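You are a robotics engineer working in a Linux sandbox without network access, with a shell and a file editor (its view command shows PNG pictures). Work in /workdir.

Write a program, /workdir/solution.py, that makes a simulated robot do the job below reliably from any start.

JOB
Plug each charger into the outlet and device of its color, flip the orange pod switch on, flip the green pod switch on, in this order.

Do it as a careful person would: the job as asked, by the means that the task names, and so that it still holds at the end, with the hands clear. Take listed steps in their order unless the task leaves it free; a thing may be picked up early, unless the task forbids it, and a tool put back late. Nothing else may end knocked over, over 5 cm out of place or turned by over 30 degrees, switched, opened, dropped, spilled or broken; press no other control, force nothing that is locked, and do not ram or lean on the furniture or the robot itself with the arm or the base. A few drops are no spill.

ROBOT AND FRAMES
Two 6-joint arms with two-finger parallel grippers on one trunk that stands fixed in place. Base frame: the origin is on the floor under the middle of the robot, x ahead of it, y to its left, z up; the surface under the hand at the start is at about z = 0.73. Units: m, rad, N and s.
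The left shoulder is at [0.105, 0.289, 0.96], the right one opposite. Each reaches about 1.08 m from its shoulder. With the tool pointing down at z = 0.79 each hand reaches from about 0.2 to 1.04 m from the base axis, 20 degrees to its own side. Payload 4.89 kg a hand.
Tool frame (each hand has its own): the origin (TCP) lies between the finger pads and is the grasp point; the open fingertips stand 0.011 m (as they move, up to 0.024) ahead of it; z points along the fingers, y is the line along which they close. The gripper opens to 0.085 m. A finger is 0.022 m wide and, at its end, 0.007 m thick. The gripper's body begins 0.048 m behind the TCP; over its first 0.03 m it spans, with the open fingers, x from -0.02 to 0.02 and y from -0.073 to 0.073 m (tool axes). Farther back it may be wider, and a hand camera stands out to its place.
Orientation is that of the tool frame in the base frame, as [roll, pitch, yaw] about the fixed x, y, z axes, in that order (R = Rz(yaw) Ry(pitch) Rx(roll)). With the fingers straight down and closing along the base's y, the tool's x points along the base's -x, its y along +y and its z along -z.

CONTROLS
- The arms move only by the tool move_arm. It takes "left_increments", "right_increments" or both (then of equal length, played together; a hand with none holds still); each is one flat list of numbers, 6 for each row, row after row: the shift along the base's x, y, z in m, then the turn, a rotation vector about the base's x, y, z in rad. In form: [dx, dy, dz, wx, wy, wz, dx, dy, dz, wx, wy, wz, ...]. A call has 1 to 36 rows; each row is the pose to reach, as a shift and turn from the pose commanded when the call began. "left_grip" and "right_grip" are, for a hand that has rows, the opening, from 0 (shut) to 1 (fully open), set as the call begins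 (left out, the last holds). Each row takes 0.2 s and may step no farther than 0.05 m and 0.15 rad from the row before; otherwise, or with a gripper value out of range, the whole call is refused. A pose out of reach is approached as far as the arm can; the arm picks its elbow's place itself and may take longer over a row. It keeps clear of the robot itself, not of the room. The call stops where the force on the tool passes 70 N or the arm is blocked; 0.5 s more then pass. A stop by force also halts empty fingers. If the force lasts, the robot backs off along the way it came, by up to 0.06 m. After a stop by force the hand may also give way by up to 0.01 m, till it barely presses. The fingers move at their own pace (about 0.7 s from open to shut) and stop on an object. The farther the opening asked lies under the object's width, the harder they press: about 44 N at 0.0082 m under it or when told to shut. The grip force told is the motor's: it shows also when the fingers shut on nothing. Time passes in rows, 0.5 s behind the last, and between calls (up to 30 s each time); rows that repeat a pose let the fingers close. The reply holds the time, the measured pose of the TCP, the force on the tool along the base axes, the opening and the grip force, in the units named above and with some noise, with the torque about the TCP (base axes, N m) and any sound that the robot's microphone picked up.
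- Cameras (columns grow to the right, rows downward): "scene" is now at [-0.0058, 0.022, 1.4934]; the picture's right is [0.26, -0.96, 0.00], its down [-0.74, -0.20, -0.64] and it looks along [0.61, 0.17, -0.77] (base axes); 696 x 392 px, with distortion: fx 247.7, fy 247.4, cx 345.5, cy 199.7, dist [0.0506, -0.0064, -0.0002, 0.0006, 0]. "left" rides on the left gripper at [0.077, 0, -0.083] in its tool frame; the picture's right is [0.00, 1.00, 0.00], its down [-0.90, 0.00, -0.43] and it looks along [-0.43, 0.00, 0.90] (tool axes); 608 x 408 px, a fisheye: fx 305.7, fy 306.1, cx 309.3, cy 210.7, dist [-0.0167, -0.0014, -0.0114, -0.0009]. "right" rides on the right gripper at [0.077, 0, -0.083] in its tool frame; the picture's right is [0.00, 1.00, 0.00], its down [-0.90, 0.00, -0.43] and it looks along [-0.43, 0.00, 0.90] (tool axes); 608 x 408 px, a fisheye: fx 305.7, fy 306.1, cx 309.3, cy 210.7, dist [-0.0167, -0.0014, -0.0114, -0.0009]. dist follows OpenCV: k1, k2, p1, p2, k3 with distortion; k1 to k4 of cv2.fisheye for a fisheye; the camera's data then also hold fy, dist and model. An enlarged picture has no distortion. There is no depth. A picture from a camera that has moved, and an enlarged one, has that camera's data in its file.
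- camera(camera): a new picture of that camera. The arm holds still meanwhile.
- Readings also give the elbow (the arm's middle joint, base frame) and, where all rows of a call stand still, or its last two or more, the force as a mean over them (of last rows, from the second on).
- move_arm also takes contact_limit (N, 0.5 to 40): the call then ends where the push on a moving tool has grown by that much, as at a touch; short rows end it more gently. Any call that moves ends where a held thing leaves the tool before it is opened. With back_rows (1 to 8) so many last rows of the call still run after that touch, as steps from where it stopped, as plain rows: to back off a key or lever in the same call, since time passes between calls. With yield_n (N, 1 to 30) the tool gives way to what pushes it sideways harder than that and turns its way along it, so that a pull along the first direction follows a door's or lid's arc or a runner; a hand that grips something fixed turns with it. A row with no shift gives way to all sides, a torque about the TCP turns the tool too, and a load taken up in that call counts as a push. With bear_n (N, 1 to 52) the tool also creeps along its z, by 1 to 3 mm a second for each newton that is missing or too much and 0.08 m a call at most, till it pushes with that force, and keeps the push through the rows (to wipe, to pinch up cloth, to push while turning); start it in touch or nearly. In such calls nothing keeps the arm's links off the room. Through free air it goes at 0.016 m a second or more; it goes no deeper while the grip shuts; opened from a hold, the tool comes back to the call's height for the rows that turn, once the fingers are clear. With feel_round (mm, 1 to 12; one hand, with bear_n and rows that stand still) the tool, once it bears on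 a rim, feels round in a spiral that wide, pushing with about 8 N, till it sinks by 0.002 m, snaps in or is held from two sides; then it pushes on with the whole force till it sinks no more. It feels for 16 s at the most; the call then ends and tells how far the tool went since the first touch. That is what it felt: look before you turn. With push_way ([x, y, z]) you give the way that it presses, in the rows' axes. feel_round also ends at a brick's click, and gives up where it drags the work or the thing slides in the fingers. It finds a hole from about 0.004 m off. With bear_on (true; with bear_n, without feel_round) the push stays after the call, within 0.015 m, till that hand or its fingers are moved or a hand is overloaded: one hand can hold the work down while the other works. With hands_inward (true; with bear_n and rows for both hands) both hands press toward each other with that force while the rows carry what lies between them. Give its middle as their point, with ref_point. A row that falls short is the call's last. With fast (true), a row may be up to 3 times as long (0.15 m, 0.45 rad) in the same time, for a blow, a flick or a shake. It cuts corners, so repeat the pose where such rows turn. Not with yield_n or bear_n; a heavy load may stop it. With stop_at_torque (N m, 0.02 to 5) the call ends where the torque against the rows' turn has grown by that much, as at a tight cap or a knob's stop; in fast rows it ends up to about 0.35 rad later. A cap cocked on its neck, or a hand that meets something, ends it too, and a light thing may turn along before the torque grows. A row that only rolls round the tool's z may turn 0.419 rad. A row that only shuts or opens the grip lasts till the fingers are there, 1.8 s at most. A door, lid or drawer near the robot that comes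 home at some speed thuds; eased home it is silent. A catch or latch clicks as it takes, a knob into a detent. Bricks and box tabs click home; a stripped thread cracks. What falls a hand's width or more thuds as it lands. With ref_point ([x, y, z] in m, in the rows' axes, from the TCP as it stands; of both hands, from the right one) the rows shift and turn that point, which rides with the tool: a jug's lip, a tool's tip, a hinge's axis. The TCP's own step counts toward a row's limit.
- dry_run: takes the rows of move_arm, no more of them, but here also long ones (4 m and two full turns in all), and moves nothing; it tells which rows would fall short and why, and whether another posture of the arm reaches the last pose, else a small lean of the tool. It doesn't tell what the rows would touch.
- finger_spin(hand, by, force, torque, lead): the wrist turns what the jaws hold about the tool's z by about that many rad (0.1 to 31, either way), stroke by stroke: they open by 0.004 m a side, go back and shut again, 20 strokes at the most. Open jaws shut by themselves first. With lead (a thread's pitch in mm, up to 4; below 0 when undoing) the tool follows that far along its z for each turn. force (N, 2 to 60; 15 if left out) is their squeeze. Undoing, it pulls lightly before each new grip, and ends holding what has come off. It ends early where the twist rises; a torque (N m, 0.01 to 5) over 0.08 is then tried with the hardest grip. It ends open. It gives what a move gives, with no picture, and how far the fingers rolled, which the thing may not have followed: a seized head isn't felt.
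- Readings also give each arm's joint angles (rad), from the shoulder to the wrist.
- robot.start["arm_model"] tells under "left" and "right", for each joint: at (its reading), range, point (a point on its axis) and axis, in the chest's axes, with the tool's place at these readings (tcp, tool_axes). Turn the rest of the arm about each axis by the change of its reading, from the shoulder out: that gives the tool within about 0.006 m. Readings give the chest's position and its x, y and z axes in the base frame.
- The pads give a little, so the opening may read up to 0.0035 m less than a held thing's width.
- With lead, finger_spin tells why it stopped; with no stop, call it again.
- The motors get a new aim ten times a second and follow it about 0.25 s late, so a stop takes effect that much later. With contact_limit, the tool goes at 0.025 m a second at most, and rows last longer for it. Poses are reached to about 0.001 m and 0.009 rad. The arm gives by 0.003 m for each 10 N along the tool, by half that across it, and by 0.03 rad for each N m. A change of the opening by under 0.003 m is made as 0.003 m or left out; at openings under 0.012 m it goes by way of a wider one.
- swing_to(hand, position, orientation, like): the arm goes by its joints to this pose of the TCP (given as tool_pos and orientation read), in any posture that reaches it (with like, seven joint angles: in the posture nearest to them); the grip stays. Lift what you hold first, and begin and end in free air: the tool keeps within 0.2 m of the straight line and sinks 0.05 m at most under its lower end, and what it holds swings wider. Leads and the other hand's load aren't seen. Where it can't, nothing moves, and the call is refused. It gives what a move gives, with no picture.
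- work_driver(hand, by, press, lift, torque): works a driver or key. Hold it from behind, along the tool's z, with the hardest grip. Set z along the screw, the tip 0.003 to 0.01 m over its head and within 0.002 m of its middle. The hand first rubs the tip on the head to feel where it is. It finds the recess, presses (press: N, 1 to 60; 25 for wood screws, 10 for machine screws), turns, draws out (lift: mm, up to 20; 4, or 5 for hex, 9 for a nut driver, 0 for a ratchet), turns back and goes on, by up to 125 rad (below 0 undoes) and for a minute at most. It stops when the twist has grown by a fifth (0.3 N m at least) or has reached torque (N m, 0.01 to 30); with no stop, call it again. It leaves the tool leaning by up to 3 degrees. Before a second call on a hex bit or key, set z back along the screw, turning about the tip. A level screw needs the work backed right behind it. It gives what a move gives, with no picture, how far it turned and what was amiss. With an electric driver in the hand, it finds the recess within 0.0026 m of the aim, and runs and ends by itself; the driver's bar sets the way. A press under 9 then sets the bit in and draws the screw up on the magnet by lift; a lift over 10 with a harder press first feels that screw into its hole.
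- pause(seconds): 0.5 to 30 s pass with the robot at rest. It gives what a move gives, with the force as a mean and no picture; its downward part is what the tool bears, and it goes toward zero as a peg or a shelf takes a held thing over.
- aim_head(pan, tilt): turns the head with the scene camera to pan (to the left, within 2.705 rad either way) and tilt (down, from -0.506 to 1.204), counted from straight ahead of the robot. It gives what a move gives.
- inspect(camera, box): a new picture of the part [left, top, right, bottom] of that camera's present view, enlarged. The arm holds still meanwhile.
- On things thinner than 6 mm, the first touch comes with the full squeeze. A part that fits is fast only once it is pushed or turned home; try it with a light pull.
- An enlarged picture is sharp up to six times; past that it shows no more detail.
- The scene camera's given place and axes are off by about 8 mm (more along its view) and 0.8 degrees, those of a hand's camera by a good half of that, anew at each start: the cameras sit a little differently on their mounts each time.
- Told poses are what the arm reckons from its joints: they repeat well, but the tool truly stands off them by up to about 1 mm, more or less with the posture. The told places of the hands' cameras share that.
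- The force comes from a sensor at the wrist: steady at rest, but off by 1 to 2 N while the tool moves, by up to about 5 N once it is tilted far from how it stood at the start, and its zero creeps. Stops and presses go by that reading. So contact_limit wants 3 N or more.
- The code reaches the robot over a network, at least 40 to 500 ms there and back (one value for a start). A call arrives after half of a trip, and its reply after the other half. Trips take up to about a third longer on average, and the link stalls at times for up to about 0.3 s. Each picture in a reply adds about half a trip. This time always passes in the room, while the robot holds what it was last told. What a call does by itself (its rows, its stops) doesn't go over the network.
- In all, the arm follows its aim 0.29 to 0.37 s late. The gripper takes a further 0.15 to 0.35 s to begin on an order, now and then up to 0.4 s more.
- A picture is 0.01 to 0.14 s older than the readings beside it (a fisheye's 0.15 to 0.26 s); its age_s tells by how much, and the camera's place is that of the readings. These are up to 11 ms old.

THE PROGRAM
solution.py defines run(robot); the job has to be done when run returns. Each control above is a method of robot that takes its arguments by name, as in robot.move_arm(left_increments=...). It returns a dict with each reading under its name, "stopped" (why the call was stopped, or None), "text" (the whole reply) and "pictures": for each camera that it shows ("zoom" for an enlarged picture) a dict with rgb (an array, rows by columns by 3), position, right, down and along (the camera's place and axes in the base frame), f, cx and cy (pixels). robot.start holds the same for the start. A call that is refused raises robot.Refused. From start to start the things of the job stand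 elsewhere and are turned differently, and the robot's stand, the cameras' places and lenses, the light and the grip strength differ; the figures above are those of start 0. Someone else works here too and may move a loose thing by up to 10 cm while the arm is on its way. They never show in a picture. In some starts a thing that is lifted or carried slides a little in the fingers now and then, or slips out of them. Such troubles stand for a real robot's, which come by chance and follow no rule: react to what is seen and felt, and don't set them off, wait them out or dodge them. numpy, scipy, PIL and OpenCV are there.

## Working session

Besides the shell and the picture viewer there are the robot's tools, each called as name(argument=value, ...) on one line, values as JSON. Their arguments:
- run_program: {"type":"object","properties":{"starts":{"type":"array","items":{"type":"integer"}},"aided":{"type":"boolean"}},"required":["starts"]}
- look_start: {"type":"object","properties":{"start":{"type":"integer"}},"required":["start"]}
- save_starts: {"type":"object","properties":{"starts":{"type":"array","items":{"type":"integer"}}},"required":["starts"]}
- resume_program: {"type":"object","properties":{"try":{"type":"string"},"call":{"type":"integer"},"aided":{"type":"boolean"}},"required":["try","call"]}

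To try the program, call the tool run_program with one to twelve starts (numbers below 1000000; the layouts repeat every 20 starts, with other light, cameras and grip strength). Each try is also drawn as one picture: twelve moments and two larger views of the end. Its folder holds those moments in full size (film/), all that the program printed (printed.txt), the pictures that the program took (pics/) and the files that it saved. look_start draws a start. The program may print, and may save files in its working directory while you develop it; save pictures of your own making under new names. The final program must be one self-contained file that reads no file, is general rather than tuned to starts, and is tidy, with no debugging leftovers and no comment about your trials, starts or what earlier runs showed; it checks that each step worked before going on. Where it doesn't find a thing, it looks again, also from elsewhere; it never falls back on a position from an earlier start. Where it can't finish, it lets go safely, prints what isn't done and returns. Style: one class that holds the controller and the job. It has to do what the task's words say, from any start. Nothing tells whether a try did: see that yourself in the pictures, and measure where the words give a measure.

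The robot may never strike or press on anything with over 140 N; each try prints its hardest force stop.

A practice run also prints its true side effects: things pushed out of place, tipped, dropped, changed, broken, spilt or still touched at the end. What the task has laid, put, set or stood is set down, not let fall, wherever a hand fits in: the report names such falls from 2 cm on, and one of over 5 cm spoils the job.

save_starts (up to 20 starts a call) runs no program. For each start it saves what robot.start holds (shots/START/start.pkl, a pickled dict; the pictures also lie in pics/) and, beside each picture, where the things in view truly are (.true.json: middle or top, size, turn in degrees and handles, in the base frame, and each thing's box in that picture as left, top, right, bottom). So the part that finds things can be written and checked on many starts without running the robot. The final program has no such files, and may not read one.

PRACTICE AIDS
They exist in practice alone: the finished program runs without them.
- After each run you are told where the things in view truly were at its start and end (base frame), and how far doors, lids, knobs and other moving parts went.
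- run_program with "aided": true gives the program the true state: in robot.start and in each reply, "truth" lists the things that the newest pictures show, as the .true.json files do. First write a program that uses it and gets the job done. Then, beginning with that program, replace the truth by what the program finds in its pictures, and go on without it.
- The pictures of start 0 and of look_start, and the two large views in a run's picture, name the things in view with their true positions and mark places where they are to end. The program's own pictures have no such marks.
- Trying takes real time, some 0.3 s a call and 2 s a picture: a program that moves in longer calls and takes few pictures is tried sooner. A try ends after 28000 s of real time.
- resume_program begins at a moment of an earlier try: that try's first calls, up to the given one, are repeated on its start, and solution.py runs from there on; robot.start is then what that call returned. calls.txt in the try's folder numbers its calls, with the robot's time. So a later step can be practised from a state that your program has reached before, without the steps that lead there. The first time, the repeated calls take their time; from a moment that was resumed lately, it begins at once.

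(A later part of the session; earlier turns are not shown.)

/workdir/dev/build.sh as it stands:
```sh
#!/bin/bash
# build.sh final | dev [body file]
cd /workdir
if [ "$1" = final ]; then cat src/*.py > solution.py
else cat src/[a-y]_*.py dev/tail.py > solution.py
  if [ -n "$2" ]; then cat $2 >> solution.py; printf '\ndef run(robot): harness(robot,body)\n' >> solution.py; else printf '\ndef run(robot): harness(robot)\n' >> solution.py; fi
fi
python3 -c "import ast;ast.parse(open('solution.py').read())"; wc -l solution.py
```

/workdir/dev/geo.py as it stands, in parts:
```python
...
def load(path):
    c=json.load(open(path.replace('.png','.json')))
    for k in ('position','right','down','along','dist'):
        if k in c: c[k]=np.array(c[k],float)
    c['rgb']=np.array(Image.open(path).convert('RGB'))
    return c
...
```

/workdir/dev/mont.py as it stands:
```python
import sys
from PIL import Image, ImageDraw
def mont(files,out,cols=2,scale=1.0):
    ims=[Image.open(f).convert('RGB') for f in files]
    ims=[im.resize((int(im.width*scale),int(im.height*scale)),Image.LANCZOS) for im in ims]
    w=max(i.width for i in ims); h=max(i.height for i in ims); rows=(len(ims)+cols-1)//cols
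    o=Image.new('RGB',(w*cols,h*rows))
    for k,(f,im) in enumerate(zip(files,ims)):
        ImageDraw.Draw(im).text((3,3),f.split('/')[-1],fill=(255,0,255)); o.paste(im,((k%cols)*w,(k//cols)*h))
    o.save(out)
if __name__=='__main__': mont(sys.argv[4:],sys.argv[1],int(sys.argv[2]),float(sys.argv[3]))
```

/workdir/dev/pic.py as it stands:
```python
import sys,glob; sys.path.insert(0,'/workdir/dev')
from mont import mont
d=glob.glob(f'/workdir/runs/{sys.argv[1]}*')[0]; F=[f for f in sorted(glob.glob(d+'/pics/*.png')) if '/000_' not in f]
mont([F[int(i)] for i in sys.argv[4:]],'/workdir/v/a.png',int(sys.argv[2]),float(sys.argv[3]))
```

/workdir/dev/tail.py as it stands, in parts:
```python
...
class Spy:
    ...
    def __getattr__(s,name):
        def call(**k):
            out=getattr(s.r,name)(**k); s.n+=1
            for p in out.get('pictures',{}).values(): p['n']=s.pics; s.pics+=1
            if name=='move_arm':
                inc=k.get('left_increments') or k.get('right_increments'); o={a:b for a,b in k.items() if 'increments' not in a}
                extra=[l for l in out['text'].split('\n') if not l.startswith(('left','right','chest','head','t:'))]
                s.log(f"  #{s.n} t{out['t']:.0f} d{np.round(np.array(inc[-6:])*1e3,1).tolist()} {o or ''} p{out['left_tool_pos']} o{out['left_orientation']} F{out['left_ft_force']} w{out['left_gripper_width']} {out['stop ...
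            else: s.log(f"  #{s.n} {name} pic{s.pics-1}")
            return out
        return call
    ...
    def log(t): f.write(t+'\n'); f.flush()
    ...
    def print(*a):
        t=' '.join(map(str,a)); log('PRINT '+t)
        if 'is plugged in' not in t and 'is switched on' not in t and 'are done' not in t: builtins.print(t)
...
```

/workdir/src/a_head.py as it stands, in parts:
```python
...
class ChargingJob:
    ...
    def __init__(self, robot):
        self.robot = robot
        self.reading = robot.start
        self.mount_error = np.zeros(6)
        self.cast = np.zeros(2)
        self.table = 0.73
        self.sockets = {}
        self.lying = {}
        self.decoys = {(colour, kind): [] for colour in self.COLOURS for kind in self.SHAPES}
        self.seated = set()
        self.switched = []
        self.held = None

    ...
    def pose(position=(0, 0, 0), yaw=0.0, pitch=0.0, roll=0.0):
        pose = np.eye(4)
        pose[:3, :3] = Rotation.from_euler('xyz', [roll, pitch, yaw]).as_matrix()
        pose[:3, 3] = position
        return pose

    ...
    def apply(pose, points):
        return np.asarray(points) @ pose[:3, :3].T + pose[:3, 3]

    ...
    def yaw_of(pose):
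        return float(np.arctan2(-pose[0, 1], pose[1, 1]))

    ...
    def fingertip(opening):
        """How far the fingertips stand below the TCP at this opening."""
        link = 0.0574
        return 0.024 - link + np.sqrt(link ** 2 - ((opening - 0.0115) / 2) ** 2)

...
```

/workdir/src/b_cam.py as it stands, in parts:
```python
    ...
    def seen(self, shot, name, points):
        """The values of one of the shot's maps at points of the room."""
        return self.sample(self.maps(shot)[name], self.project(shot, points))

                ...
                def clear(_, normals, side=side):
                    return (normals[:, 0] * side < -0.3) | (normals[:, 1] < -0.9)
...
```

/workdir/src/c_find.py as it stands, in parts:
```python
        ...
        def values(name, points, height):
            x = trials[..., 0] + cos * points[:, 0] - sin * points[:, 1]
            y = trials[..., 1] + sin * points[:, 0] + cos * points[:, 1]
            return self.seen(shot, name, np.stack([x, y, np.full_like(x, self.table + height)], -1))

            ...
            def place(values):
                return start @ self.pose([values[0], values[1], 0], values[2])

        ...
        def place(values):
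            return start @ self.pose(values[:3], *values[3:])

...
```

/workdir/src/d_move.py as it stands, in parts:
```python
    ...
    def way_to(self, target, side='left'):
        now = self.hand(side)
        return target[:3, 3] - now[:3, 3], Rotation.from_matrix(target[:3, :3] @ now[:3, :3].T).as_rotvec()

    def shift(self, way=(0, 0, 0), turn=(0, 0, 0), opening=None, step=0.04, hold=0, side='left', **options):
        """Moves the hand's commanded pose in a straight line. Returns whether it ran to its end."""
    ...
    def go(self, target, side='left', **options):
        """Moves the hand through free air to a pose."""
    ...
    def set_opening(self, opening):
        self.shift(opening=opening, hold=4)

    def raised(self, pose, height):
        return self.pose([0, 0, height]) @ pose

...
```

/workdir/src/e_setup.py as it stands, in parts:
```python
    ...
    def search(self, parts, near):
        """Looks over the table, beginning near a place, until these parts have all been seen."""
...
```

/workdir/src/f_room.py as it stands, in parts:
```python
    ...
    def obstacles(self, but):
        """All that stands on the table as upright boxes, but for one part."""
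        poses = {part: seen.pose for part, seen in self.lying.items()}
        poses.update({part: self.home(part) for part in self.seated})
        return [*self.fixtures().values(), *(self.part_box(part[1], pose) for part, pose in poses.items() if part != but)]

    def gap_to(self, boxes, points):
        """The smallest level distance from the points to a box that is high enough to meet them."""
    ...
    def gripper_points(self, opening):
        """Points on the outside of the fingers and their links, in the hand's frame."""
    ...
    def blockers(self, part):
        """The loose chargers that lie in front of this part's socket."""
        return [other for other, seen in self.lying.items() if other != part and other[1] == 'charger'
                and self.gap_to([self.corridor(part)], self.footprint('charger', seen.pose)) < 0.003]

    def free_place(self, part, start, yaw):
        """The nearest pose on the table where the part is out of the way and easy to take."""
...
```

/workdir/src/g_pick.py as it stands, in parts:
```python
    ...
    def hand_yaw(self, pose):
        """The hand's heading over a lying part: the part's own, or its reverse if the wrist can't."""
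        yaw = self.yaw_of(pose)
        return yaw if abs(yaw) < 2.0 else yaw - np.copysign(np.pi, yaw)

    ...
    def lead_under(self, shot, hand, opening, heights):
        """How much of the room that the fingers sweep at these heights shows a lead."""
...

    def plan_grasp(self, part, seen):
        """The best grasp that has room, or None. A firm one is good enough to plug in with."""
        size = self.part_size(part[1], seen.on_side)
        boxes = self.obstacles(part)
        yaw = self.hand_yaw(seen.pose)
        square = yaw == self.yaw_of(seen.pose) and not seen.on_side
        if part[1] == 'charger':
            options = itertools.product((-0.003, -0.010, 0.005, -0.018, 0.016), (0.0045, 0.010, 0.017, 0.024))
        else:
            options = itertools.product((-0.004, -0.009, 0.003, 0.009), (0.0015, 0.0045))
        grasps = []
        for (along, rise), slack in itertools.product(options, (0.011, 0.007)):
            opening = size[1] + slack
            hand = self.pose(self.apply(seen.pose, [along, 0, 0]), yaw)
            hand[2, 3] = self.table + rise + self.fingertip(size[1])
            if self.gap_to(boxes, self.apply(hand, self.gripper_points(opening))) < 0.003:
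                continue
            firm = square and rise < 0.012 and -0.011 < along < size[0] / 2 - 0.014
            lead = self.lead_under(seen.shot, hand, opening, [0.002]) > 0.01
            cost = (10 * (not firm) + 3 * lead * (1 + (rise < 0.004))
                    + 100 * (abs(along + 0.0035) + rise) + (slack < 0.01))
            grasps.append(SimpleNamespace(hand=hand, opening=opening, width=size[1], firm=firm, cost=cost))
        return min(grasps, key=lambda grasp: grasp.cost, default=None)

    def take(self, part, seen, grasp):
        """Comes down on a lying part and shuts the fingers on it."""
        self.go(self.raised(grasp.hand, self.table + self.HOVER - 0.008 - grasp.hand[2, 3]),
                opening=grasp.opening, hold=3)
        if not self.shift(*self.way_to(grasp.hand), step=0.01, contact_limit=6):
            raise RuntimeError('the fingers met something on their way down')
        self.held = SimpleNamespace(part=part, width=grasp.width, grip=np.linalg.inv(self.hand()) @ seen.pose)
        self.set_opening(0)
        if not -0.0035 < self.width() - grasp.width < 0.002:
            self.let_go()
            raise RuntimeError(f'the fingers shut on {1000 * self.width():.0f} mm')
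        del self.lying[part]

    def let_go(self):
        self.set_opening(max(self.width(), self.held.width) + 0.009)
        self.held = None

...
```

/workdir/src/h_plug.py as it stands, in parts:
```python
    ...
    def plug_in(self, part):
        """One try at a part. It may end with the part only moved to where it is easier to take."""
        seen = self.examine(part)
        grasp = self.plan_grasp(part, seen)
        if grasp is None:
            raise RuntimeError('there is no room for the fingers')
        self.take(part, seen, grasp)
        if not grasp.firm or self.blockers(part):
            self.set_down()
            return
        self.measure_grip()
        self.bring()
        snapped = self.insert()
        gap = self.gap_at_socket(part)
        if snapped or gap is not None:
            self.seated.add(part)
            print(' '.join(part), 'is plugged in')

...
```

View /workdir/start0/pics/000_scene.png

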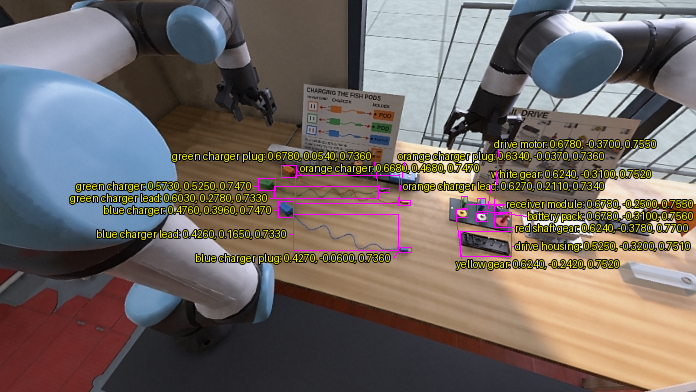

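View /workdir/runs/008_start41/film.png

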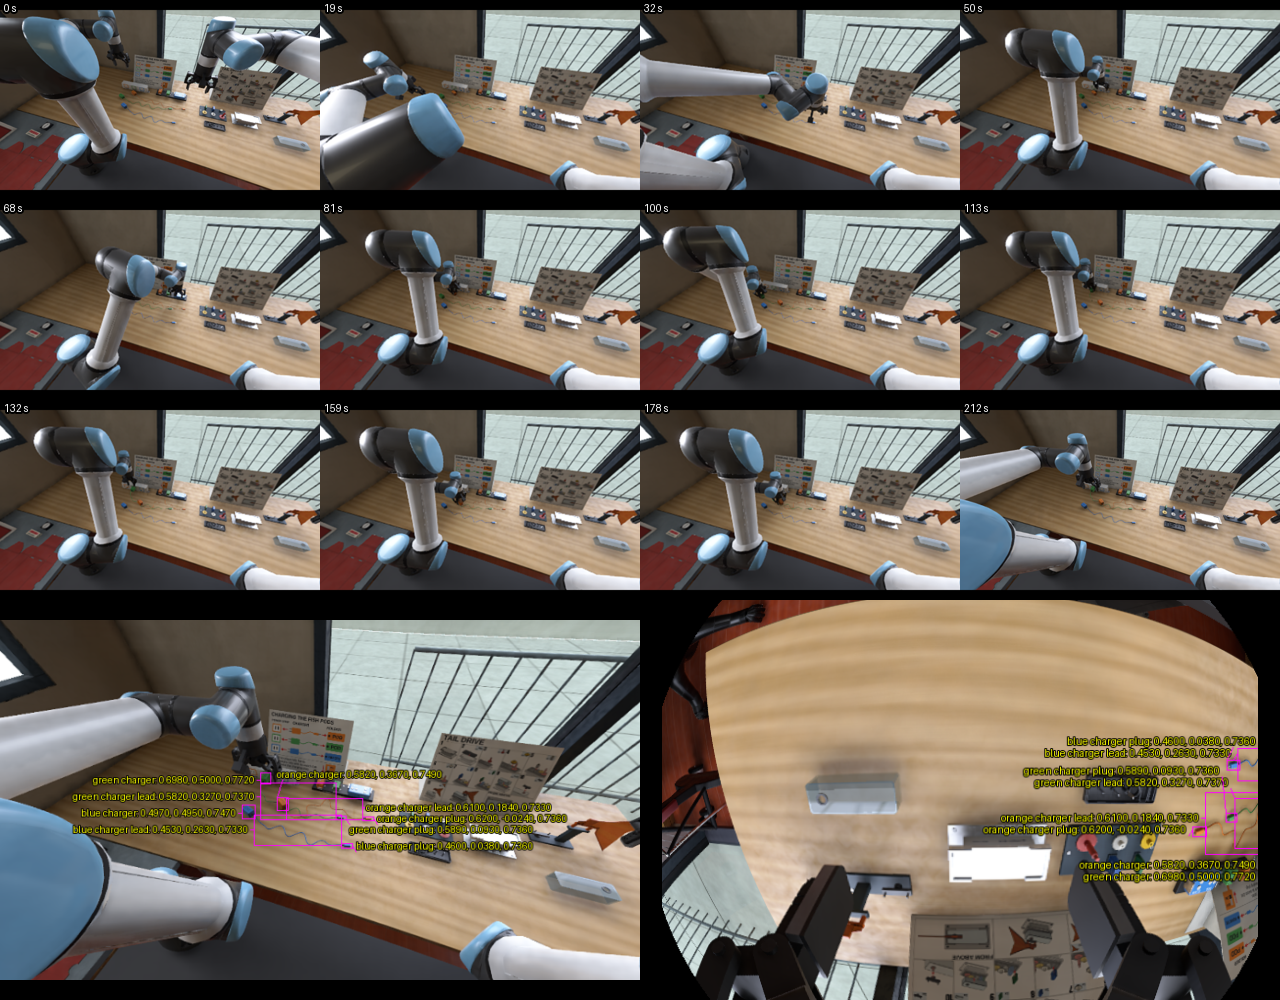

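```bash
cd /workdir; grep -n "examine\|take\|set_down\|PRINT\|plan_grasp" runs/008_start41/log.txt | cut -c1-260 | head -30
```

```text
67:> examine ((orange charger))
71:< examine {pose=<[669.6, 480.4, 746.8] ypr[65.9, 0.0, 0.0]> quality=0.7769 on_side=False rating=1.202 shot=pic23} 
72:> plan_grasp ((orange charger) {pose=<[669.6, 480.4, 746.8] ypr[65.9, 0.0, 0.0]> quality=0.7769 on_side=False rating=1.202 shot=pic23})
73:< plan_grasp {hand=<[662.2, 464.0, 777.1] ypr[65.9, 0.0, 0.0]> opening=0.037 width=0.03 firm=False cost=17.85} 
74:> take ((orange charger) {pose=<[669.6, 480.4, 746.8] ypr[65.9, 0.0, 0.0]> quality=0.7769 on_side=False rating=1.202 shot=pic23} {hand=<[662.2, 464.0, 777.1] ypr[65.9, 0.0, 0.0]> opening=0.037 width=0.03 firm=False cost=17.85})
78:< take None {part=(orange charger) width=0.03 grip=<[17.9, -0.2, -30.3] ypr[0.0, -0.1, 0.1]>}
79:> set_down ()
82:PRINT orange charger: it slipped out of the fingers; trying again
84:> examine ((green charger))
89:< examine {pose=<[596.4, 573.5, 746.8] ypr[70.8, 0.0, 0.0]> quality=0.814 on_side=False rating=1.749 shot=pic24} 
90:> plan_grasp ((green charger) {pose=<[596.4, 573.5, 746.8] ypr[70.8, 0.0, 0.0]> quality=0.814 on_side=False rating=1.749 shot=pic24})
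91:< plan_grasp {hand=<[595.4, 570.6, 757.6] ypr[70.8, 0.0, 0.0]> opening=0.041 width=0.03 firm=True cost=3.5} 
92:> take ((green charger) {pose=<[596.4, 573.5, 746.8] ypr[70.8, 0.0, 0.0]> quality=0.814 on_side=False rating=1.749 shot=pic24} {hand=<[595.4, 570.6, 757.6] ypr[70.8, 0.0, 0.0]> opening=0.041 width=0.03 firm=True cost=3.5})
96:< take None {part=(green charger) width=0.03 grip=<[2.9, -0.1, -10.9] ypr[0.3, 0.3, 0.2]>}
136:PRINT green charger is plugged in
137:> examine ((orange charger))
144:< examine {pose=<[574.7, 376.0, 744.8] ypr[55.0, 0.0, 0.0]> quality=0.5814 on_side=True rating=1.276 shot=pic29} 
145:> plan_grasp ((orange charger) {pose=<[574.7, 376.0, 744.8] ypr[55.0, 0.0, 0.0]> quality=0.5814 on_side=True rating=1.276 shot=pic29})
146:< plan_grasp {hand=<[572.9, 373.6, 757.2] ypr[55.0, 0.0, 0.0]> opening=0.045 width=0.034 firm=False cost=13.5} 
147:> take ((orange charger) {pose=<[574.7, 376.0, 744.8] ypr[55.0, 0.0, 0.0]> quality=0.5814 on_side=True rating=1.276 shot=pic29} {hand=<[572.9, 373.6, 757.2] ypr[55.0, 0.0, 0.0]> opening=0.045 width=0.034 firm=False cost=13.5})
152:PRINT orange charger: the fingers shut on 44 mm; trying again
154:> examine ((orange charger))
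159:< examine {pose=<[576.9, 374.7, 744.8] ypr[53.6, 0.0, 0.0]> quality=0.4848 on_side=True rating=1.333 shot=pic30} 
160:> plan_grasp ((orange charger) {pose=<[576.9, 374.7, 744.8] ypr[53.6, 0.0, 0.0]> quality=0.4848 on_side=True rating=1.333 shot=pic30})
161:< plan_grasp {hand=<[575.1, 372.3, 757.2] ypr[53.6, 0.0, 0.0]> opening=0.045 width=0.034 firm=False cost=13.5} 
162:> take ((orange charger) {pose=<[576.9, 374.7, 744.8] ypr[53.6, 0.0, 0.0]> quality=0.4848 on_side=True rating=1.333 shot=pic30} {hand=<[575.1, 372.3, 757.2] ypr[53.6, 0.0, 0.0]> opening=0.045 width=0.034 firm=False cost=13.5})
167:PRINT orange charger: the fingers shut on 44 mm; trying again
169:> examine ((orange charger))
174:< examine {pose=<[578.5, 373.0, 744.8] ypr[53.0, 0.0, 0.0]> quality=0.4848 on_side=True rating=1.302 shot=pic31} 
175:> plan_grasp ((orange charger) {pose=<[578.5, 373.0, 744.8] ypr[53.0, 0.0, 0.0]> quality=0.4848 on_side=True rating=1.302 shot=pic31})
```

```bash
cd /workdir; sed -n '74,84p;147,154p' runs/008_start41/log.txt | cut -c1-300; python3 dev/pic.py 008 3 0.7 23 29 30
```

```text
> take ((orange charger) {pose=<[669.6, 480.4, 746.8] ypr[65.9, 0.0, 0.0]> quality=0.7769 on_side=False rating=1.202 shot=pic23} {hand=<[662.2, 464.0, 777.1] ypr[65.9, 0.0, 0.0]> opening=0.037 width=0.03 firm=False cost=17.85})
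  #51 t78 d[-11.9, -19.5, -7.8, 3.4, 2.3, 105.3] {'left_grip': 0.4352941176470588} p[0.6621, 0.4634, 0.8221] o[3.136, 0.005, -1.997] F[0.1, 0.1, 0.4] w0.0369  
  #52 t81 d[0.1, 0.6, -45.0, -6.9, -3.0, 6.3] {'contact_limit': 6} p[0.662, 0.4642, 0.7772] o[-3.14, -0.002, -1.991] F[-0.2, 0.4, 0.6] w0.0369  
  #53 t83 d[0.0, 0.0, 0.0, 0.0, 0.0, 0.0] {'left_grip': 0.0} p[0.6622, 0.4632, 0.7774] o[-3.14, 0.0, -1.982] F[0.0, 0.0, 0.9] w0.0301  
< take None {part=(orange charger) width=0.03 grip=<[17.9, -0.2, -30.3] ypr[0.0, -0.1, 0.1]>}
> set_down ()
  #54 t85 d[0.0, 0.0, 41.8, -0.0, -0.0, -0.0]  p[0.6624, 0.4635, 0.8188] o[-3.14, -0.002, -1.982] F[-0.1, 0.2, -0.6] w0.0301  
  #55 t88 d[-94.6, -120.0, 0.0, 0.0, 0.0, -0.0]  p[0.5681, 0.3439, 0.8196] o[-3.14, 0.002, -1.981] F[0.2, -0.3, 1.0] w0.0 stopped in row 8 (left hand): the held thing left the tool; the commanded pose is now the measured one ['stopped in row 8 (left hand): the held thing left the tool; the commanded
PRINT orange charger: it slipped out of the fingers; trying again
> recover ()
> examine ((green charger))
> take ((orange charger) {pose=<[574.7, 376.0, 744.8] ypr[55.0, 0.0, 0.0]> quality=0.5814 on_side=True rating=1.276 shot=pic29} {hand=<[572.9, 373.6, 757.2] ypr[55.0, 0.0, 0.0]> opening=0.045 width=0.034 firm=False cost=13.5})
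  #88 t141 d[-0.4, -0.9, -8.0, 1.3, -1.6, 14.7] {'left_grip': 0.5294117647058822} p[0.5727, 0.3736, 0.8217] o[3.14, -0.003, -2.182] F[0.8, -0.1, 0.2] w0.0456  
  #89 t144 d[0.2, -0.0, -64.5, 1.5, -3.0, 0.7] {'contact_limit': 6} p[0.5731, 0.3736, 0.7569] o[-3.138, 0.004, -2.182] F[0.0, 0.6, 0.7] w0.0456  
  #90 t147 d[0.0, 0.0, 0.0, 0.0, 0.0, 0.0] {'left_grip': 0.0} p[0.5731, 0.3736, 0.7569] o[-3.138, 0.004, -2.182] F[-0.4, 0.4, 1.0] w0.0301  
  #91 t149 d[0.0, 0.0, 0.0, 0.0, 0.0, 0.0] {'left_grip': 0.5058823529411764} p[0.5731, 0.3736, 0.7569] o[-3.138, 0.004, -2.182] F[-0.4, 0.4, 0.7] w0.0437  
PRINT orange charger: the fingers shut on 44 mm; trying again
> recover ()
> examine ((orange charger))
```

```bash
cd /workdir; ls runs/006_start20 | head; ls runs/006_start20/pics | head -5; ls shots | head -3; f=$(ls shots/*/pics/*.true.json | head -1); python3 -c "
import json,sys
d=json.load(open('$f')); print(type(d)); 
x=d if isinstance(d,list) else d.get('things',d)
for t in (x if isinstance(x,list) else x.items()):
    if 'orange' in str(t): print(t)
"; grep -n truth dev/*.py | head -5
```

```text
calls.txt
film
film.png
pics
printed.txt
solution.py
truth.json
000_left.json
000_left.png
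000_right.json
000_right.png
000_scene.json
0
1
10
<class 'dict'>
{'name': 'orange charger lead', 'centre': [0.627, 0.211, 0.734], 'corners': [[0.629, -0.016, 0.736], [0.654, 0.432, 0.747], [0.654, 0.432, 0.747], [0.629, -0.016, 0.736]], 'top_z': 0.747, 'box': [85, 179, 308, 216]}
{'name': 'orange charger', 'centre': [0.668, 0.468, 0.747], 'size': [0.03, 0.034, 0.076], 'yaw': -22.0, 'tilt': 90, 'foot_top_z': [0.73, 0.764], 'box': [308, 207, 353, 238]}
{'name': 'orange charger plug', 'centre': [0.634, -0.037, 0.736], 'size': [0.012, 0.012, 0.045], 'yaw': -166.0, 'tilt': 90, 'foot_top_z': [0.73, 0.742], 'box': [72, 198, 85, 208]}
dev/st1.py:6:    T=json.load(open(f'runs/006_start{s}/truth.json'))
dev/t1.py:4:    d=glob.glob(f'/workdir/runs/00[67]_start{s}')[0]; T=json.load(open(d+'/truth.json')); j=job()
```

View /workdir/v/a.png

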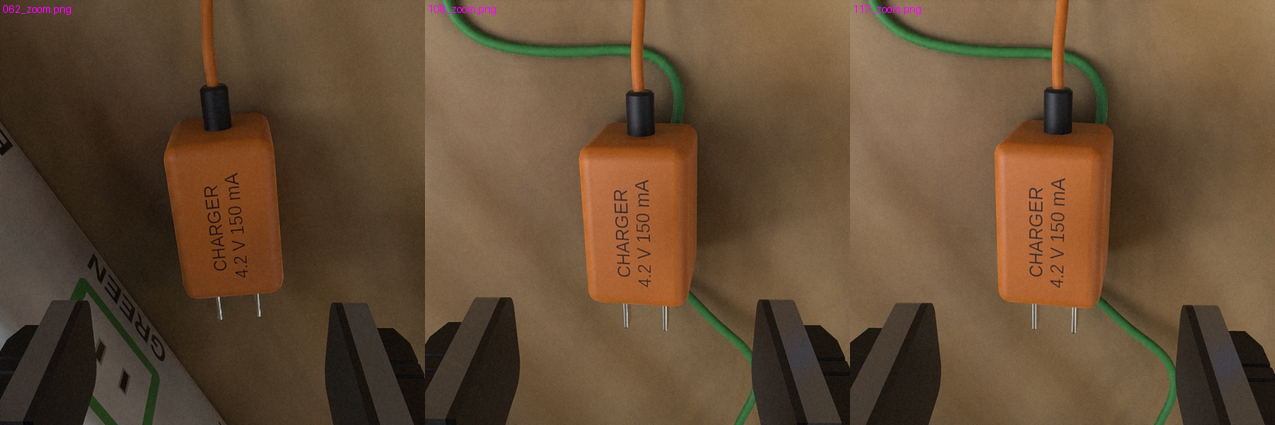

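```bash
cd /workdir; python3 - <<'E'
import re
p='src/g_pick.py'; s=open(p).read()
old=s[s.index("    def plan_grasp"):s.index("    def let_go")]
new='''    def plan_grasp(self, part, seen):
        """The best grasp that has room, or None. A firm one is good enough to plug in with."""
        size = self.SHAPES[part[1]].size
        boxes = self.obstacles(part)
        yaw = self.hand_yaw(seen.pose)
        if part[1] == 'charger':
            options = itertools.product((-0.003, -0.010, 0.005, -0.016, 0.014), (0.0045, 0.010, 0.016))
        else:
            options = itertools.product((-0.004, -0.009, 0.003, 0.009), (0.0015, 0.0045))
        grasps = []
        for (along, rise), slack in itertools.product(options, (0.011, 0.007)):
            opening = size[2 if seen.on_side else 1] + slack
            hand = self.pose(self.apply(seen.pose, [along, 0, 0]), yaw)
            hand[2, 3] = self.table + rise + self.fingertip(size[1])
            if self.gap_to(boxes, self.apply(hand, self.gripper_points(opening))) < 0.003:
                continue
            firm = yaw == self.yaw_of(seen.pose) and rise < 0.012 and -0.011 < along < size[0] / 2 - 0.014
            lead = self.lead_under(seen.shot, hand, opening, [0.002]) > 0.01
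            cost = (10 * (not firm) + 3 * lead * (1 + (rise < 0.004)) + 6 * self.missed[part].count(along)
                    + 100 * (abs(along + 0.0035) + rise) + (slack < 0.01))
            grasps.append(SimpleNamespace(hand=hand, opening=opening, along=along, firm=firm, cost=cost))
        return min(grasps, key=lambda grasp: grasp.cost, default=None)

    def take(self, part, seen, grasp):
        """Comes down on a lying part and shuts the fingers on it."""
        size = self.SHAPES[part[1]].size
        self.missed[part].append(grasp.along)
        self.go(self.raised(grasp.hand, self.table + self.HOVER - 0.008 - grasp.hand[2, 3]),
                opening=grasp.opening, hold=3)
        if not self.shift(*self.way_to(grasp.hand), step=0.01, contact_limit=6):
            raise RuntimeError('the fingers met something on their way down')
        self.set_opening(0)
        width = self.width()
        on_side = seen.on_side and width > size[1:].mean()
        if not -0.0025 < width - size[2 if on_side else 1] < 0.0015:
            self.set_opening(grasp.opening)
            raise RuntimeError(f'the fingers shut on {1000 * width:.0f} mm')
        self.missed[part].clear()
        self.held = SimpleNamespace(part=part, width=width, on_side=on_side,
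                                    grip=np.linalg.inv(self.hand()) @ seen.pose)
        del self.lying[part]

    def drag_out(self, part, seen):
        """Presses on a part that the fingers can't get around and slides it to a free place."""
        boxes = self.obstacles(part)
        top = self.pose([*seen.pose[:2, 3], 2 * seen.pose[2, 3] - self.table + self.fingertip(0)],
                        self.yaw_of(self.sockets[part]))
        hands = [top @ self.pose([-back, 0, 0]) for back in np.arange(0, 0.0125, 0.002)]
        hand = max(hands, key=lambda hand: min(self.gap_to(boxes, self.apply(hand, self.gripper_points(0))), 0.004))
        way = self.free_place(part, seen.pose[:3, 3], self.yaw_of(seen.pose))[:3, 3] - seen.pose[:3, 3]
        self.go(self.raised(hand, self.table + self.HOVER - 0.008 - hand[2, 3]), opening=0, hold=4)
        if self.shift(*self.way_to(self.raised(hand, -0.006)), step=0.008, contact_limit=3):
            raise RuntimeError("it isn't under the fingers any more")
        self.shift(way * [1, 1, 0], step=0.006, bear_n=4)
        seen.pose = self.pose(way * [1, 1, 0]) @ seen.pose

'''
s=s.replace(old,new); open(p,'w').write(s)
p='src/a_head.py'; s=open(p).read()
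s=s.replace("        self.seated = set()\n","        self.missed = {part: [] for part in self.decoys}\n        self.seated = set()\n"); open(p,'w').write(s)
p='src/h_plug.py'; s=open(p).read()
s=s.replace("""            raise RuntimeError('there is no room for the fingers')
""","""            self.drag_out(part, seen)
            return
""").replace("if not grasp.firm or self.blockers(part):","if not grasp.firm or self.held.on_side or self.blockers(part):"); open(p,'w').write(s)
p='dev/tail.py'; s=open(p).read()
s=s.replace("""            else: s.log(f"  #{s.n} {name} pic{s.pics-1}")
""","""            else:
                T=out.get('truth') or []; T=T if isinstance(T,list) else [t for v in T.values() for t in v]
                s.log(f"  #{s.n} {name} pic{s.pics-1} "+' '.join(f"[{t['name'].replace(' charger plug','P').replace(' charger','C')} {np.round(np.array(t['centre'])*1e3).astype(int).tolist()} y{t.get('yaw')} t{t.get('tilt')}]" for t in T if isinstance(t,dict) and t['name'].endswith(('charger','plug'))))
"""); open(p,'w').write(s)
E
dev/build.sh dev
```

```text
1200 solution.py
```

run_program(starts=[60], aided=true)

```text
start 60: the program ran to its end; ended at 444 s after 299 calls; force stops 0; side effects: none; picture: runs/009_start60/film.png
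truly, at the start (base frame, m): orange charger lead middle [0.627, 0.211, 0.734]; orange charger middle [0.668, 0.468, 0.747], turned -22.0 degrees; orange charger plug middle [0.634, -0.037, 0.736], turned -166.0 degrees; green charger lead middle [0.603, 0.278, 0.733]; green charger middle [0.573, 0.525, 0.747], turned -6.0 degrees; green charger plug middle [0.678, 0.054, 0.736], turned -150.0 degrees; blue charger lead middle [0.426, 0.165, 0.733]; blue charger middle [0.476, 0.396, 0.747], turned -24.0 degrees; blue charger plug middle [0.427, -0.06, 0.736], turned -168.0 degrees; yellow gear middle [0.624, -0.242, 0.752], turned -90.0 degrees; receiver module middle [0.678, -0.25, 0.755], turned -90.0 degrees; white gear middle [0.624, -0.31, 0.752], turned -90.0 degrees; drive housing middle [0.525, -0.32, 0.751], turned -90.0 degrees; battery pack middle [0.678, -0.31, 0.756], turned -90.0 degrees; red shaft gear middle [0.624, -0.378, 0.77], turned -90.0 degrees; drive motor middle [0.678, -0.37, 0.755], turned -90.0 degrees
truly, at the end (base frame, m): orange charger lead middle [0.573, 0.366, 0.737]; orange charger middle [0.698, 0.535, 0.772], turned -90.0 degrees; orange charger plug middle [0.647, 0.183, 0.737], turned -94.0 degrees; green charger lead middle [0.606, 0.278, 0.746]; green charger middle [0.698, 0.449, 0.772], turned -89.0 degrees; green charger plug middle [0.705, 0.106, 0.776], turned -90.0 degrees; blue charger lead middle [0.529, 0.229, 0.738]; blue charger middle [0.698, 0.365, 0.771], turned -90.0 degrees; blue charger plug middle [0.441, 0.017, 0.736], turned 167.0 degrees; red shaft gear middle [0.624, -0.378, 0.77], turned -90.0 degrees; drive housing middle [0.525, -0.32, 0.751], turned -90.0 degrees
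truly, parts that move: red mailer right inner wall turns from 90 (shut) to 0 (open) degrees: 0 at the start, 0 to 0 on the way, 0 at the end; orange pod switch slides from 0 (shut) to 6 (open) mm: -0 at the start, -0 to -0 on the way, -0 at the end; green pod switch slides from 0 (shut) to 6 (open) mm: -0 at the start, -0 to -0 on the way, -0 at the end; red mailer right wall top turns from 90 (shut) to 0 (open) degrees: 0 at the start, 0 to 0 on the way, 0 at the end; red mailer right front ear turns from 90 (shut) to 0 (open) degrees: -0 at the start, -0 to -0 on the way, -0 at the end
orange plug: it has slid in the fingers; trying again
orange plug: it has slid in the fingers; trying again
orange plug: it has slid in the fingers; trying again
orange plug: it has slid in the fingers; trying again
orange plug: it has slid in the fingers; trying again
orange plug: it has slid in the fingers; trying again
stopping: the orange plug won't go in
seated 4 switched []
```

```bash
cd /workdir; L=runs/009_start60/log.txt; grep -n "^< \|PRINT\|^= fit_part\|^> drag\|inspect.*\[" $L | sed -n '14,75p' | cut -c1-210
```

```text
53:  #42 inspect pic19 [orangeC [668, 468, 747] y-22.0 t90] [orangeP [634, -37, 736] y-166.0 t90] [greenC [573, 525, 747] y-6.0 t90] [greenP [678, 54, 736] y-150.0 t90] [blueC [476, 396, 747] y-24.0 t90] [blueP
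58:  #44 inspect pic20 [orangeC [668, 468, 747] y-22.0 t90] [orangeP [634, -37, 736] y-166.0 t90] [greenC [573, 525, 747] y-6.0 t90] [greenP [678, 54, 736] y-150.0 t90] [blueC [476, 396, 747] y-24.0 t90] [blueP
61:  #46 inspect pic21 [orangeC [668, 468, 747] y-22.0 t90] [orangeP [634, -37, 736] y-166.0 t90] [greenC [573, 525, 747] y-6.0 t90] [greenP [678, 54, 736] y-150.0 t90] [blueC [476, 396, 747] y-24.0 t90] [blueP
63:  #48 inspect pic22 [orangeC [668, 468, 747] y-22.0 t90] [orangeP [634, -37, 736] y-166.0 t90] [greenC [573, 525, 747] y-6.0 t90] [greenP [678, 54, 736] y-150.0 t90] [blueC [476, 396, 747] y-24.0 t90] [blueP
69:  #50 inspect pic23 [orangeC [668, 468, 747] y-22.0 t90] [orangeP [634, -37, 736] y-166.0 t90] [greenC [573, 525, 747] y-6.0 t90] [greenP [678, 54, 736] y-150.0 t90] [blueC [476, 396, 747] y-24.0 t90] [blueP
71:< examine {pose=<[667.6, 465.9, 746.6] ypr[67.9, 0.0, 0.0]> quality=0.9302 on_side=False rating=1.748 shot=pic23} 
73:> drag_out ((orange charger) {pose=<[667.6, 465.9, 746.6] ypr[67.9, 0.0, 0.0]> quality=0.9302 on_side=False rating=1.748 shot=pic23})
80:  #56 inspect pic24 [orangeC [493, 513, 747] y-12.0 t90] [orangeP [629, 14, 736] y-165.0 t90] [greenC [457, 536, 747] y15.0 t90] [greenP [668, 79, 736] y-150.0 t90] [blueC [473, 397, 747] y-19.0 t90] [blueP 
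85:  #60 inspect pic26 [orangeC [493, 513, 747] y-12.0 t90] [orangeP [629, 14, 736] y-165.0 t90] [greenC [457, 536, 747] y15.0 t90] [greenP [668, 79, 736] y-150.0 t90] [blueC [473, 397, 747] y-19.0 t90] [blueP 
87:< examine {pose=<[457.2, 534.5, 746.6] ypr[104.8, 0.0, 0.0]> quality=0.6719 on_side=False rating=1.713 shot=pic26} 
89:> drag_out ((green charger) {pose=<[457.2, 534.5, 746.6] ypr[104.8, 0.0, 0.0]> quality=0.6719 on_side=False rating=1.713 shot=pic26})
96:  #66 inspect pic27 [orangeC [493, 517, 747] y-11.0 t90] [orangeP [627, 28, 736] y-163.0 t90] [greenC [426, 565, 747] y15.0 t90] [greenP [658, 102, 736] y-149.0 t90] [blueC [473, 397, 747] y-19.0 t90] [blueP
98:< examine {pose=<[493.0, 515.4, 746.6] ypr[78.5, 0.0, 0.0]> quality=0.937 on_side=False rating=1.719 shot=pic27} 
100:< plan_grasp {hand=<[492.4, 512.5, 757.3] ypr[78.5, 0.0, 0.0]> opening=0.041 along=-0.003 firm=True cost=3.5} 
105:< take None {part=(orange charger) width=0.0299 on_side=False grip=<[3.0, 0.2, -10.1] ypr[-0.4, -0.4, 0.1]>}
107:  #70 inspect pic28 [orangeC [494, 518, 747] y-11.0 t89] [orangeP [627, 28, 736] y-163.0 t90] [greenC [426, 565, 747] y15.0 t90] [greenP [658, 103, 736] y-149.0 t90] [blueC [473, 397, 747] y-19.0 t90] [blue
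108:= fit_part (pic28 orange charger <[493.0, 515.3, 746.7] ypr[78.5, 0.0, -0.1]> (0.005 0.001 0.005 0.03 0.15 0.03) (60 40 25 15 8 4)) -> (<[493.4, 516.3, 746.0] ypr[79.1, -0.2, 0.3]> 0.7095)
109:< measure_grip <[492.7, 512.4, 756.9] ypr[79.0, 0.4, -0.2]> {part=(orange charger) width=0.0299 on_side=False grip=<[4.0, -0.0, -10.8] ypr[0.1, -0.6, 0.5]>}
114:  #73 inspect pic29 [orangeC [653, 535, 790] y-90.0 t90] [orangeP [614, 84, 736] y-161.0 t90] [greenC [426, 565, 747] y15.0 t90] [greenP [648, 123, 736] y-147.0 t90] [blueC [476, 400, 747] y-24.0 t90] [blue
115:= fit_part (pic29 orange charger <[651.8, 533.9, 788.9] ypr[-0.0, -0.3, 0.2]> (0.005 0.001 0.005 0.03 0.15 0.03) (60 40 25 15 8 4)) -> (<[651.6, 533.9, 789.1] ypr[0.3, 0.4, 0.2]> 0.6557)
116:< measure_grip <[647.8, 534.0, 799.8] ypr[-0.1, 0.3, -0.2]> {part=(orange charger) width=0.0299 on_side=False grip=<[3.8, -0.1, -10.6] ypr[0.4, 0.0, 0.4]>}
118:< bring None {part=(orange charger) width=0.0299 on_side=False grip=<[3.8, -0.1, -10.6] ypr[0.4, 0.0, 0.4]>}
123:< find_socket [-0.6, 0.1, -0.7] {part=(orange charger) width=0.0299 on_side=False grip=<[3.8, -0.1, -10.6] ypr[0.4, 0.0, 0.4]>}
132:< push True {part=(orange charger) width=0.0299 on_side=False grip=<[3.8, -0.1, -10.6] ypr[0.4, 0.0, 0.4]>}
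137:< relax None {part=(orange charger) width=0.0299 on_side=False grip=<[3.8, -0.1, -10.6] ypr[0.4, 0.0, 0.4]>}
142:  #91 inspect pic30 [orangeC [698, 535, 772] y-90.0 t90] [orangeP [613, 89, 736] y-161.0 t90] [greenC [426, 565, 747] y15.0 t90] [greenP [647, 126, 736] y-148.0 t90] [blueC [476, 400, 747] y-24.0 t90] [blue
143:= fit_part (pic30 orange charger <[696.8, 534.2, 771.6] ypr[-0.1, 0.0, 0.0]> (0.005 0.0005 0.0003 0.03 0.01 0.01) (50 30 15 8 4)) -> (<[696.8, 534.2, 771.0] ypr[0.1, 0.0, -0.3]> 0.9379)
144:< gap_at_socket -1.434e-05 
145:PRINT orange charger is plugged in
148:  #93 inspect pic31 [orangeC [698, 535, 772] y-90.0 t90] [orangeP [613, 89, 736] y-161.0 t90] [greenC [426, 565, 747] y15.0 t90] [greenP [647, 126, 736] y-148.0 t90] [blueC [476, 400, 747] y-24.0 t90] [blue
150:< examine {pose=<[475.9, 398.6, 746.6] ypr[65.8, 0.0, 0.0]> quality=0.8516 on_side=False rating=1.612 shot=pic31} 
152:< plan_grasp {hand=<[474.6, 395.9, 757.3] ypr[65.8, 0.0, 0.0]> opening=0.041 along=-0.003 firm=True cost=3.5} 
157:< take None {part=(blue charger) width=0.0299 on_side=False grip=<[3.4, 0.3, -10.5] ypr[0.0, -0.0, 0.1]>}
159:  #97 inspect pic32 [orangeC [698, 535, 772] y-90.0 t90] [orangeP [613, 89, 736] y-161.0 t90] [greenC [426, 565, 747] y15.0 t90] [greenP [647, 126, 736] y-148.0 t90] [blueC [477, 400, 747] y-24.0 t90] [blue
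160:= fit_part (pic32 blue charger <[476.3, 398.5, 746.7] ypr[65.8, -0.1, -0.1]> (0.005 0.001 0.005 0.03 0.15 0.03) (60 40 25 15 8 4)) -> (<[476.9, 398.8, 746.3] ypr[66.1, 0.9, 0.4]> 0.6986)
161:< measure_grip <[475.1, 395.3, 757.2] ypr[65.8, -0.1, -0.2]> {part=(blue charger) width=0.0299 on_side=False grip=<[3.9, -0.1, -11.0] ypr[0.3, 1.0, 0.6]>}
166:  #100 inspect pic33 [orangeC [698, 535, 772] y-90.0 t90] [orangeP [613, 89, 736] y-161.0 t90] [greenC [426, 565, 747] y15.0 t90] [greenP [647, 126, 736] y-148.0 t90] [blueC [652, 364, 790] y-90.0 t91] [blu
167:= fit_part (pic33 blue charger <[650.7, 363.8, 788.9] ypr[0.4, -0.1, -0.0]> (0.005 0.001 0.005 0.03 0.15 0.03) (60 40 25 15 8 4)) -> (<[650.3, 364.0, 789.3] ypr[0.6, 0.2, -0.5]> 0.6402)
168:< measure_grip <[646.6, 364.1, 799.8] ypr[0.1, -1.1, -0.7]> {part=(blue charger) width=0.0299 on_side=False grip=<[3.5, 0.0, -10.6] ypr[0.5, 1.3, 0.2]>}
170:< bring None {part=(blue charger) width=0.0299 on_side=False grip=<[3.5, 0.0, -10.6] ypr[0.5, 1.3, 0.2]>}
176:< find_socket [-0.2, 0.0, -0.2] {part=(blue charger) width=0.0299 on_side=False grip=<[3.5, 0.0, -10.6] ypr[0.5, 1.3, 0.2]>}
185:< push True {part=(blue charger) width=0.0299 on_side=False grip=<[3.5, 0.0, -10.6] ypr[0.5, 1.3, 0.2]>}
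192:< relax None {part=(blue charger) width=0.0299 on_side=False grip=<[3.5, 0.0, -10.6] ypr[0.5, 1.3, 0.2]>}
197:  #121 inspect pic34 [orangeC [698, 535, 772] y-90.0 t90] [orangeP [613, 89, 736] y-161.0 t90] [greenC [426, 565, 747] y15.0 t90] [greenP [647, 126, 736] y-148.0 t90] [blueC [698, 365, 771] y-90.0 t91] [blu
198:= fit_part (pic34 blue charger <[696.6, 364.2, 771.4] ypr[-0.1, 0.0, 0.0]> (0.005 0.0005 0.0003 0.03 0.01 0.01) (50 30 15 8 4)) -> (<[696.5, 364.4, 771.0] ypr[-0.0, -0.1, -0.1]> 0.9091)
199:< gap_at_socket 0.0001324 
200:PRINT blue charger is plugged in
203:  #123 inspect pic35 [orangeC [698, 535, 772] y-90.0 t90] [orangeP [613, 89, 736] y-161.0 t90] [greenC [426, 565, 747] y15.0 t90] [greenP [647, 126, 736] y-148.0 t90] [blueC [698, 365, 771] y-90.0 t91] [blu
205:< examine {pose=<[426.1, 562.9, 746.6] ypr[105.2, 0.0, 0.0]> quality=0.7364 on_side=False rating=1.73 shot=pic35} 
207:< plan_grasp {hand=<[426.8, 560.0, 757.3] ypr[105.2, 0.0, 0.0]> opening=0.041 along=-0.003 firm=True cost=3.5} 
212:< take None {part=(green charger) width=0.0299 on_side=False grip=<[3.1, 0.7, -10.4] ypr[0.1, -0.1, 0.0]>}
214:  #127 inspect pic36 [orangeC [698, 535, 772] y-90.0 t90] [orangeP [613, 89, 736] y-161.0 t90] [greenC [426, 565, 747] y15.0 t90] [greenP [647, 126, 736] y-148.0 t90] [blueC [698, 365, 771] y-90.0 t91] [blu
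215:= fit_part (pic36 green charger <[426.0, 562.8, 747.0] ypr[105.2, 0.0, -0.1]> (0.005 0.001 0.005 0.03 0.15 0.03) (60 40 25 15 8 4)) -> (<[426.4, 564.3, 745.8] ypr[105.1, 0.4, 0.5]> 0.7751)
216:< measure_grip <[427.5, 560.0, 757.4] ypr[105.1, 0.1, -0.1]> {part=(green charger) width=0.0299 on_side=False grip=<[4.4, -0.1, -11.7] ypr[-0.0, 0.3, 0.6]>}
222:  #131 inspect pic37 [orangeC [698, 535, 772] y-90.0 t90] [orangeP [613, 89, 736] y-161.0 t90] [greenC [651, 450, 791] y-90.0 t91] [greenP [647, 126, 736] y-148.0 t90] [blueC [698, 365, 771] y-90.0 t91] [bl
223:= fit_part (pic37 green charger <[650.8, 449.1, 789.6] ypr[-0.1, -0.3, 0.2]> (0.005 0.001 0.005 0.03 0.15 0.03) (60 40 25 15 8 4)) -> (<[650.3, 448.6, 790.0] ypr[-1.7, -0.9, -0.3]> 0.5493)
224:< measure_grip <[646.3, 449.3, 801.2] ypr[-0.0, -0.6, -0.4]> {part=(green charger) width=0.0299 on_side=False grip=<[3.9, -0.6, -11.2] ypr[-1.7, -0.2, 0.0]>}
226:< bring None {part=(green charger) width=0.0299 on_side=False grip=<[3.9, -0.6, -11.2] ypr[-1.7, -0.2, 0.0]>}
248:< find_socket [-0.3, 0.5, -0.9] {part=(green charger) width=0.0299 on_side=False grip=<[3.9, -0.6, -11.2] ypr[-1.7, -0.2, 0.0]>}
259:< push True {part=(green charger) width=0.0299 on_side=False grip=<[3.9, -0.6, -11.2] ypr[-1.7, -0.2, 0.0]>}
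265:< relax None {part=(green charger) width=0.0299 on_side=False grip=<[3.9, -0.6, -11.2] ypr[-1.7, -0.2, 0.0]>}
270:  #169 inspect pic38 [orangeC [698, 535, 772] y-90.0 t90] [orangeP [613, 89, 736] y-161.0 t90] [greenC [698, 449, 772] y-88.0 t91] [greenP [647, 126, 736] y-148.0 t90] [blueC [698, 365, 771] y-90.0 t91] [bl
```

```bash
cd /workdir; cat > dev/lg.py <<'E'
"""lg.py run [from [to]] : compact log"""
import sys,glob,re
d=sorted(glob.glob(f'/workdir/runs/{sys.argv[1]}*'))[0]; L=open(d+'/log.txt').read().split('\n')
a=int(sys.argv[2]) if len(sys.argv)>2 else 0; b=int(sys.argv[3]) if len(sys.argv)>3 else len(L); moves=len(sys.argv)>4
truth=''
for i,l in enumerate(L):
    m=re.match(r'  #(\d+) (inspect|camera) (pic\d+) ?(.*)',l)
    if m: truth=m[4]; continue
    if not a<=i+1<=b: continue
    if l.startswith('  #'):
        if moves or 'stopped' in l or 'heard' in l:
            l=re.sub(r"\['stopped.*",'',l); l=re.sub(r"; the commanded.*",'',l); l=re.sub(r'(\.\d{3})\d{4,}',r'\1',l); print(i+1,l.replace(', ',' ').replace('left_','').replace("'",'')[:200])
        continue
    if l.startswith('>'):
        if not re.match('> (take|plan|measure|examine|push|relax|gap|bring|find_s)',l): print(i+1,l[:40])
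        continue
    if re.match('< (relax|bring|measure|find_s|examine)',l): continue
    m=re.match(r'= (fit_\w+) \((pic\d+) (\w+) (charger|plug) .*-> (.*)',l)
    if m:
        t=re.search(r'\['+m[3]+m[4][0].upper()+r' (.*?t\d+)\]',truth)
        l=f"{m[1]} {m[2]} {m[3]} {m[4]} {m[5]} {'T'+t[1] if t else ''}"
    l=re.sub(r' \{part=.*grip=',' grip=',l) if l.startswith('< take') else re.sub(r' \{part=.*','',l)
    print(i+1,l.replace(', ',' ')[:190])
E
python3 dev/lg.py 009 274 400
```

```text
274 > search (((orange plug) (green plug) (b
286 fit_lying pic43 green plug {pose=<[647.1 125.1 735.6] ypr[-57.4 0.0 0.0]> quality=0.9322 on_side=False} T[647 126 736] y-148.0 t90
289 < plan_grasp {hand=<[645.0 128.5 755.1] ypr[-57.4 0.0 0.0]> opening=0.023 along=-0.004 firm=True cost=0.2} 
294 < take None grip=<[3.9 0.2 -19.1] ypr[0.0 0.3 0.2]>}
297 fit_part pic44 green plug (<[648.2 123.4 733.0] ypr[-57.6 -0.7 0.0]> 0.5074) T[647 126 736] y-148.0 t90
304 fit_part pic45 green plug (<[669.5 105.4 776.9] ypr[-1.0 -1.6 -0.1]> 0.6241) T[666 106 781] y-90.0 t89
310   #189 t277 d[8.6 -0.0 -0.0 0.0 0.0 0.0] {contact_limit: 8} p[0.6947 0.1055 0.7983] o[3.138 -0.038 -3.128] F[-1.0 0.1 -1.0] w0.0121 stopped in row 5 (left hand): the force on the tool changed by as mu
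315   #194 t283 d[9.4 -0.0 -0.0 0.0 0.0 0.0] {contact_limit: 8} p[0.6948 0.1061 0.7998] o[-3.137 -0.035 -3.128] F[-1.2 -0.1 -0.6] w0.0121 stopped in row 5 (left hand): the force on the tool changed by as 
328   #205 t296 d[1.5 -0.0 -0.0 0.0 0.0 0.0]  p[0.7027 0.1057 0.796] o[3.138 -0.054 -3.129] F[-16.3 -0.3 0.6] w0.0121  [heard: snap]
329 < push True
341 fit_part pic46 green plug (<[707.4 105.5 775.8] ypr[0.7 0.0 0.1]> 0.6026) T[705 106 777] y-89.0 t88
342 < gap_at_socket -0.000479 
343 PRINT green plug is plugged in
347 fit_lying pic47 orange plug {pose=<[612.7 89.8 735.6] ypr[-70.5 0.0 0.0]> quality=0.9831 on_side=False} T[613 91 736] y-160.0 t90
350 < plan_grasp {hand=<[611.4 93.6 755.1] ypr[-70.5 0.0 0.0]> opening=0.023 along=-0.004 firm=True cost=0.2} 
355 < take None grip=<[3.7 -0.0 -19.8] ypr[-0.2 -0.0 -0.0]>}
358 fit_part pic48 orange plug (<[614.9 85.8 729.8] ypr[-69.7 -5.3 -0.6]> 0.6074) T[613 91 736] y-160.0 t90
366 fit_part pic49 orange plug (<[670.2 185.3 775.3] ypr[-1.9 -3.5 0.9]> 0.6853) T[664 186 784] y-91.0 t85
368 PRINT orange plug: it has slid in the fingers; trying again
369 > recover ()
370 > set_down ()
373   #226 t329 d[0.0 0.0 -52.0 0.0 0.0 0.0] {contact_limit: 4} p[0.6452 0.1857 0.7576] o[-3.137 -0.154 3.13] F[0.4 0.2 1.2] w0.0121 stopped in row 11 (left hand): the force on the tool changed by as much
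379 fit_lying pic50 orange plug {pose=<[649.0 182.0 735.6] ypr[-7.8 0.0 0.0]> quality=0.9508 on_side=False} T[648 182 736] y-98.0 t88
382 < plan_grasp {hand=<[645.0 182.5 755.1] ypr[-7.8 0.0 0.0]> opening=0.023 along=-0.004 firm=True cost=0.2} 
387 < take None grip=<[4.0 0.6 -19.4] ypr[0.2 -0.2 0.1]>}
390 fit_part pic51 orange plug (<[652.8 180.9 730.8] ypr[-8.2 -2.9 0.1]> 0.4338) T[648 182 736] y-98.0 t88
397 fit_part pic52 orange plug (<[671.9 186.2 774.1] ypr[-1.4 -5.7 0.5]> 0.6596) T[665 187 783] y-90.0 t86
399 PRINT orange plug: it has slid in the fingers; trying again
400 > recover ()
```

```bash
cd /workdir; python3 dev/pic.py 009 4 0.55 44 45 46 49 28 29 37 30
```

```text
(no output)
```

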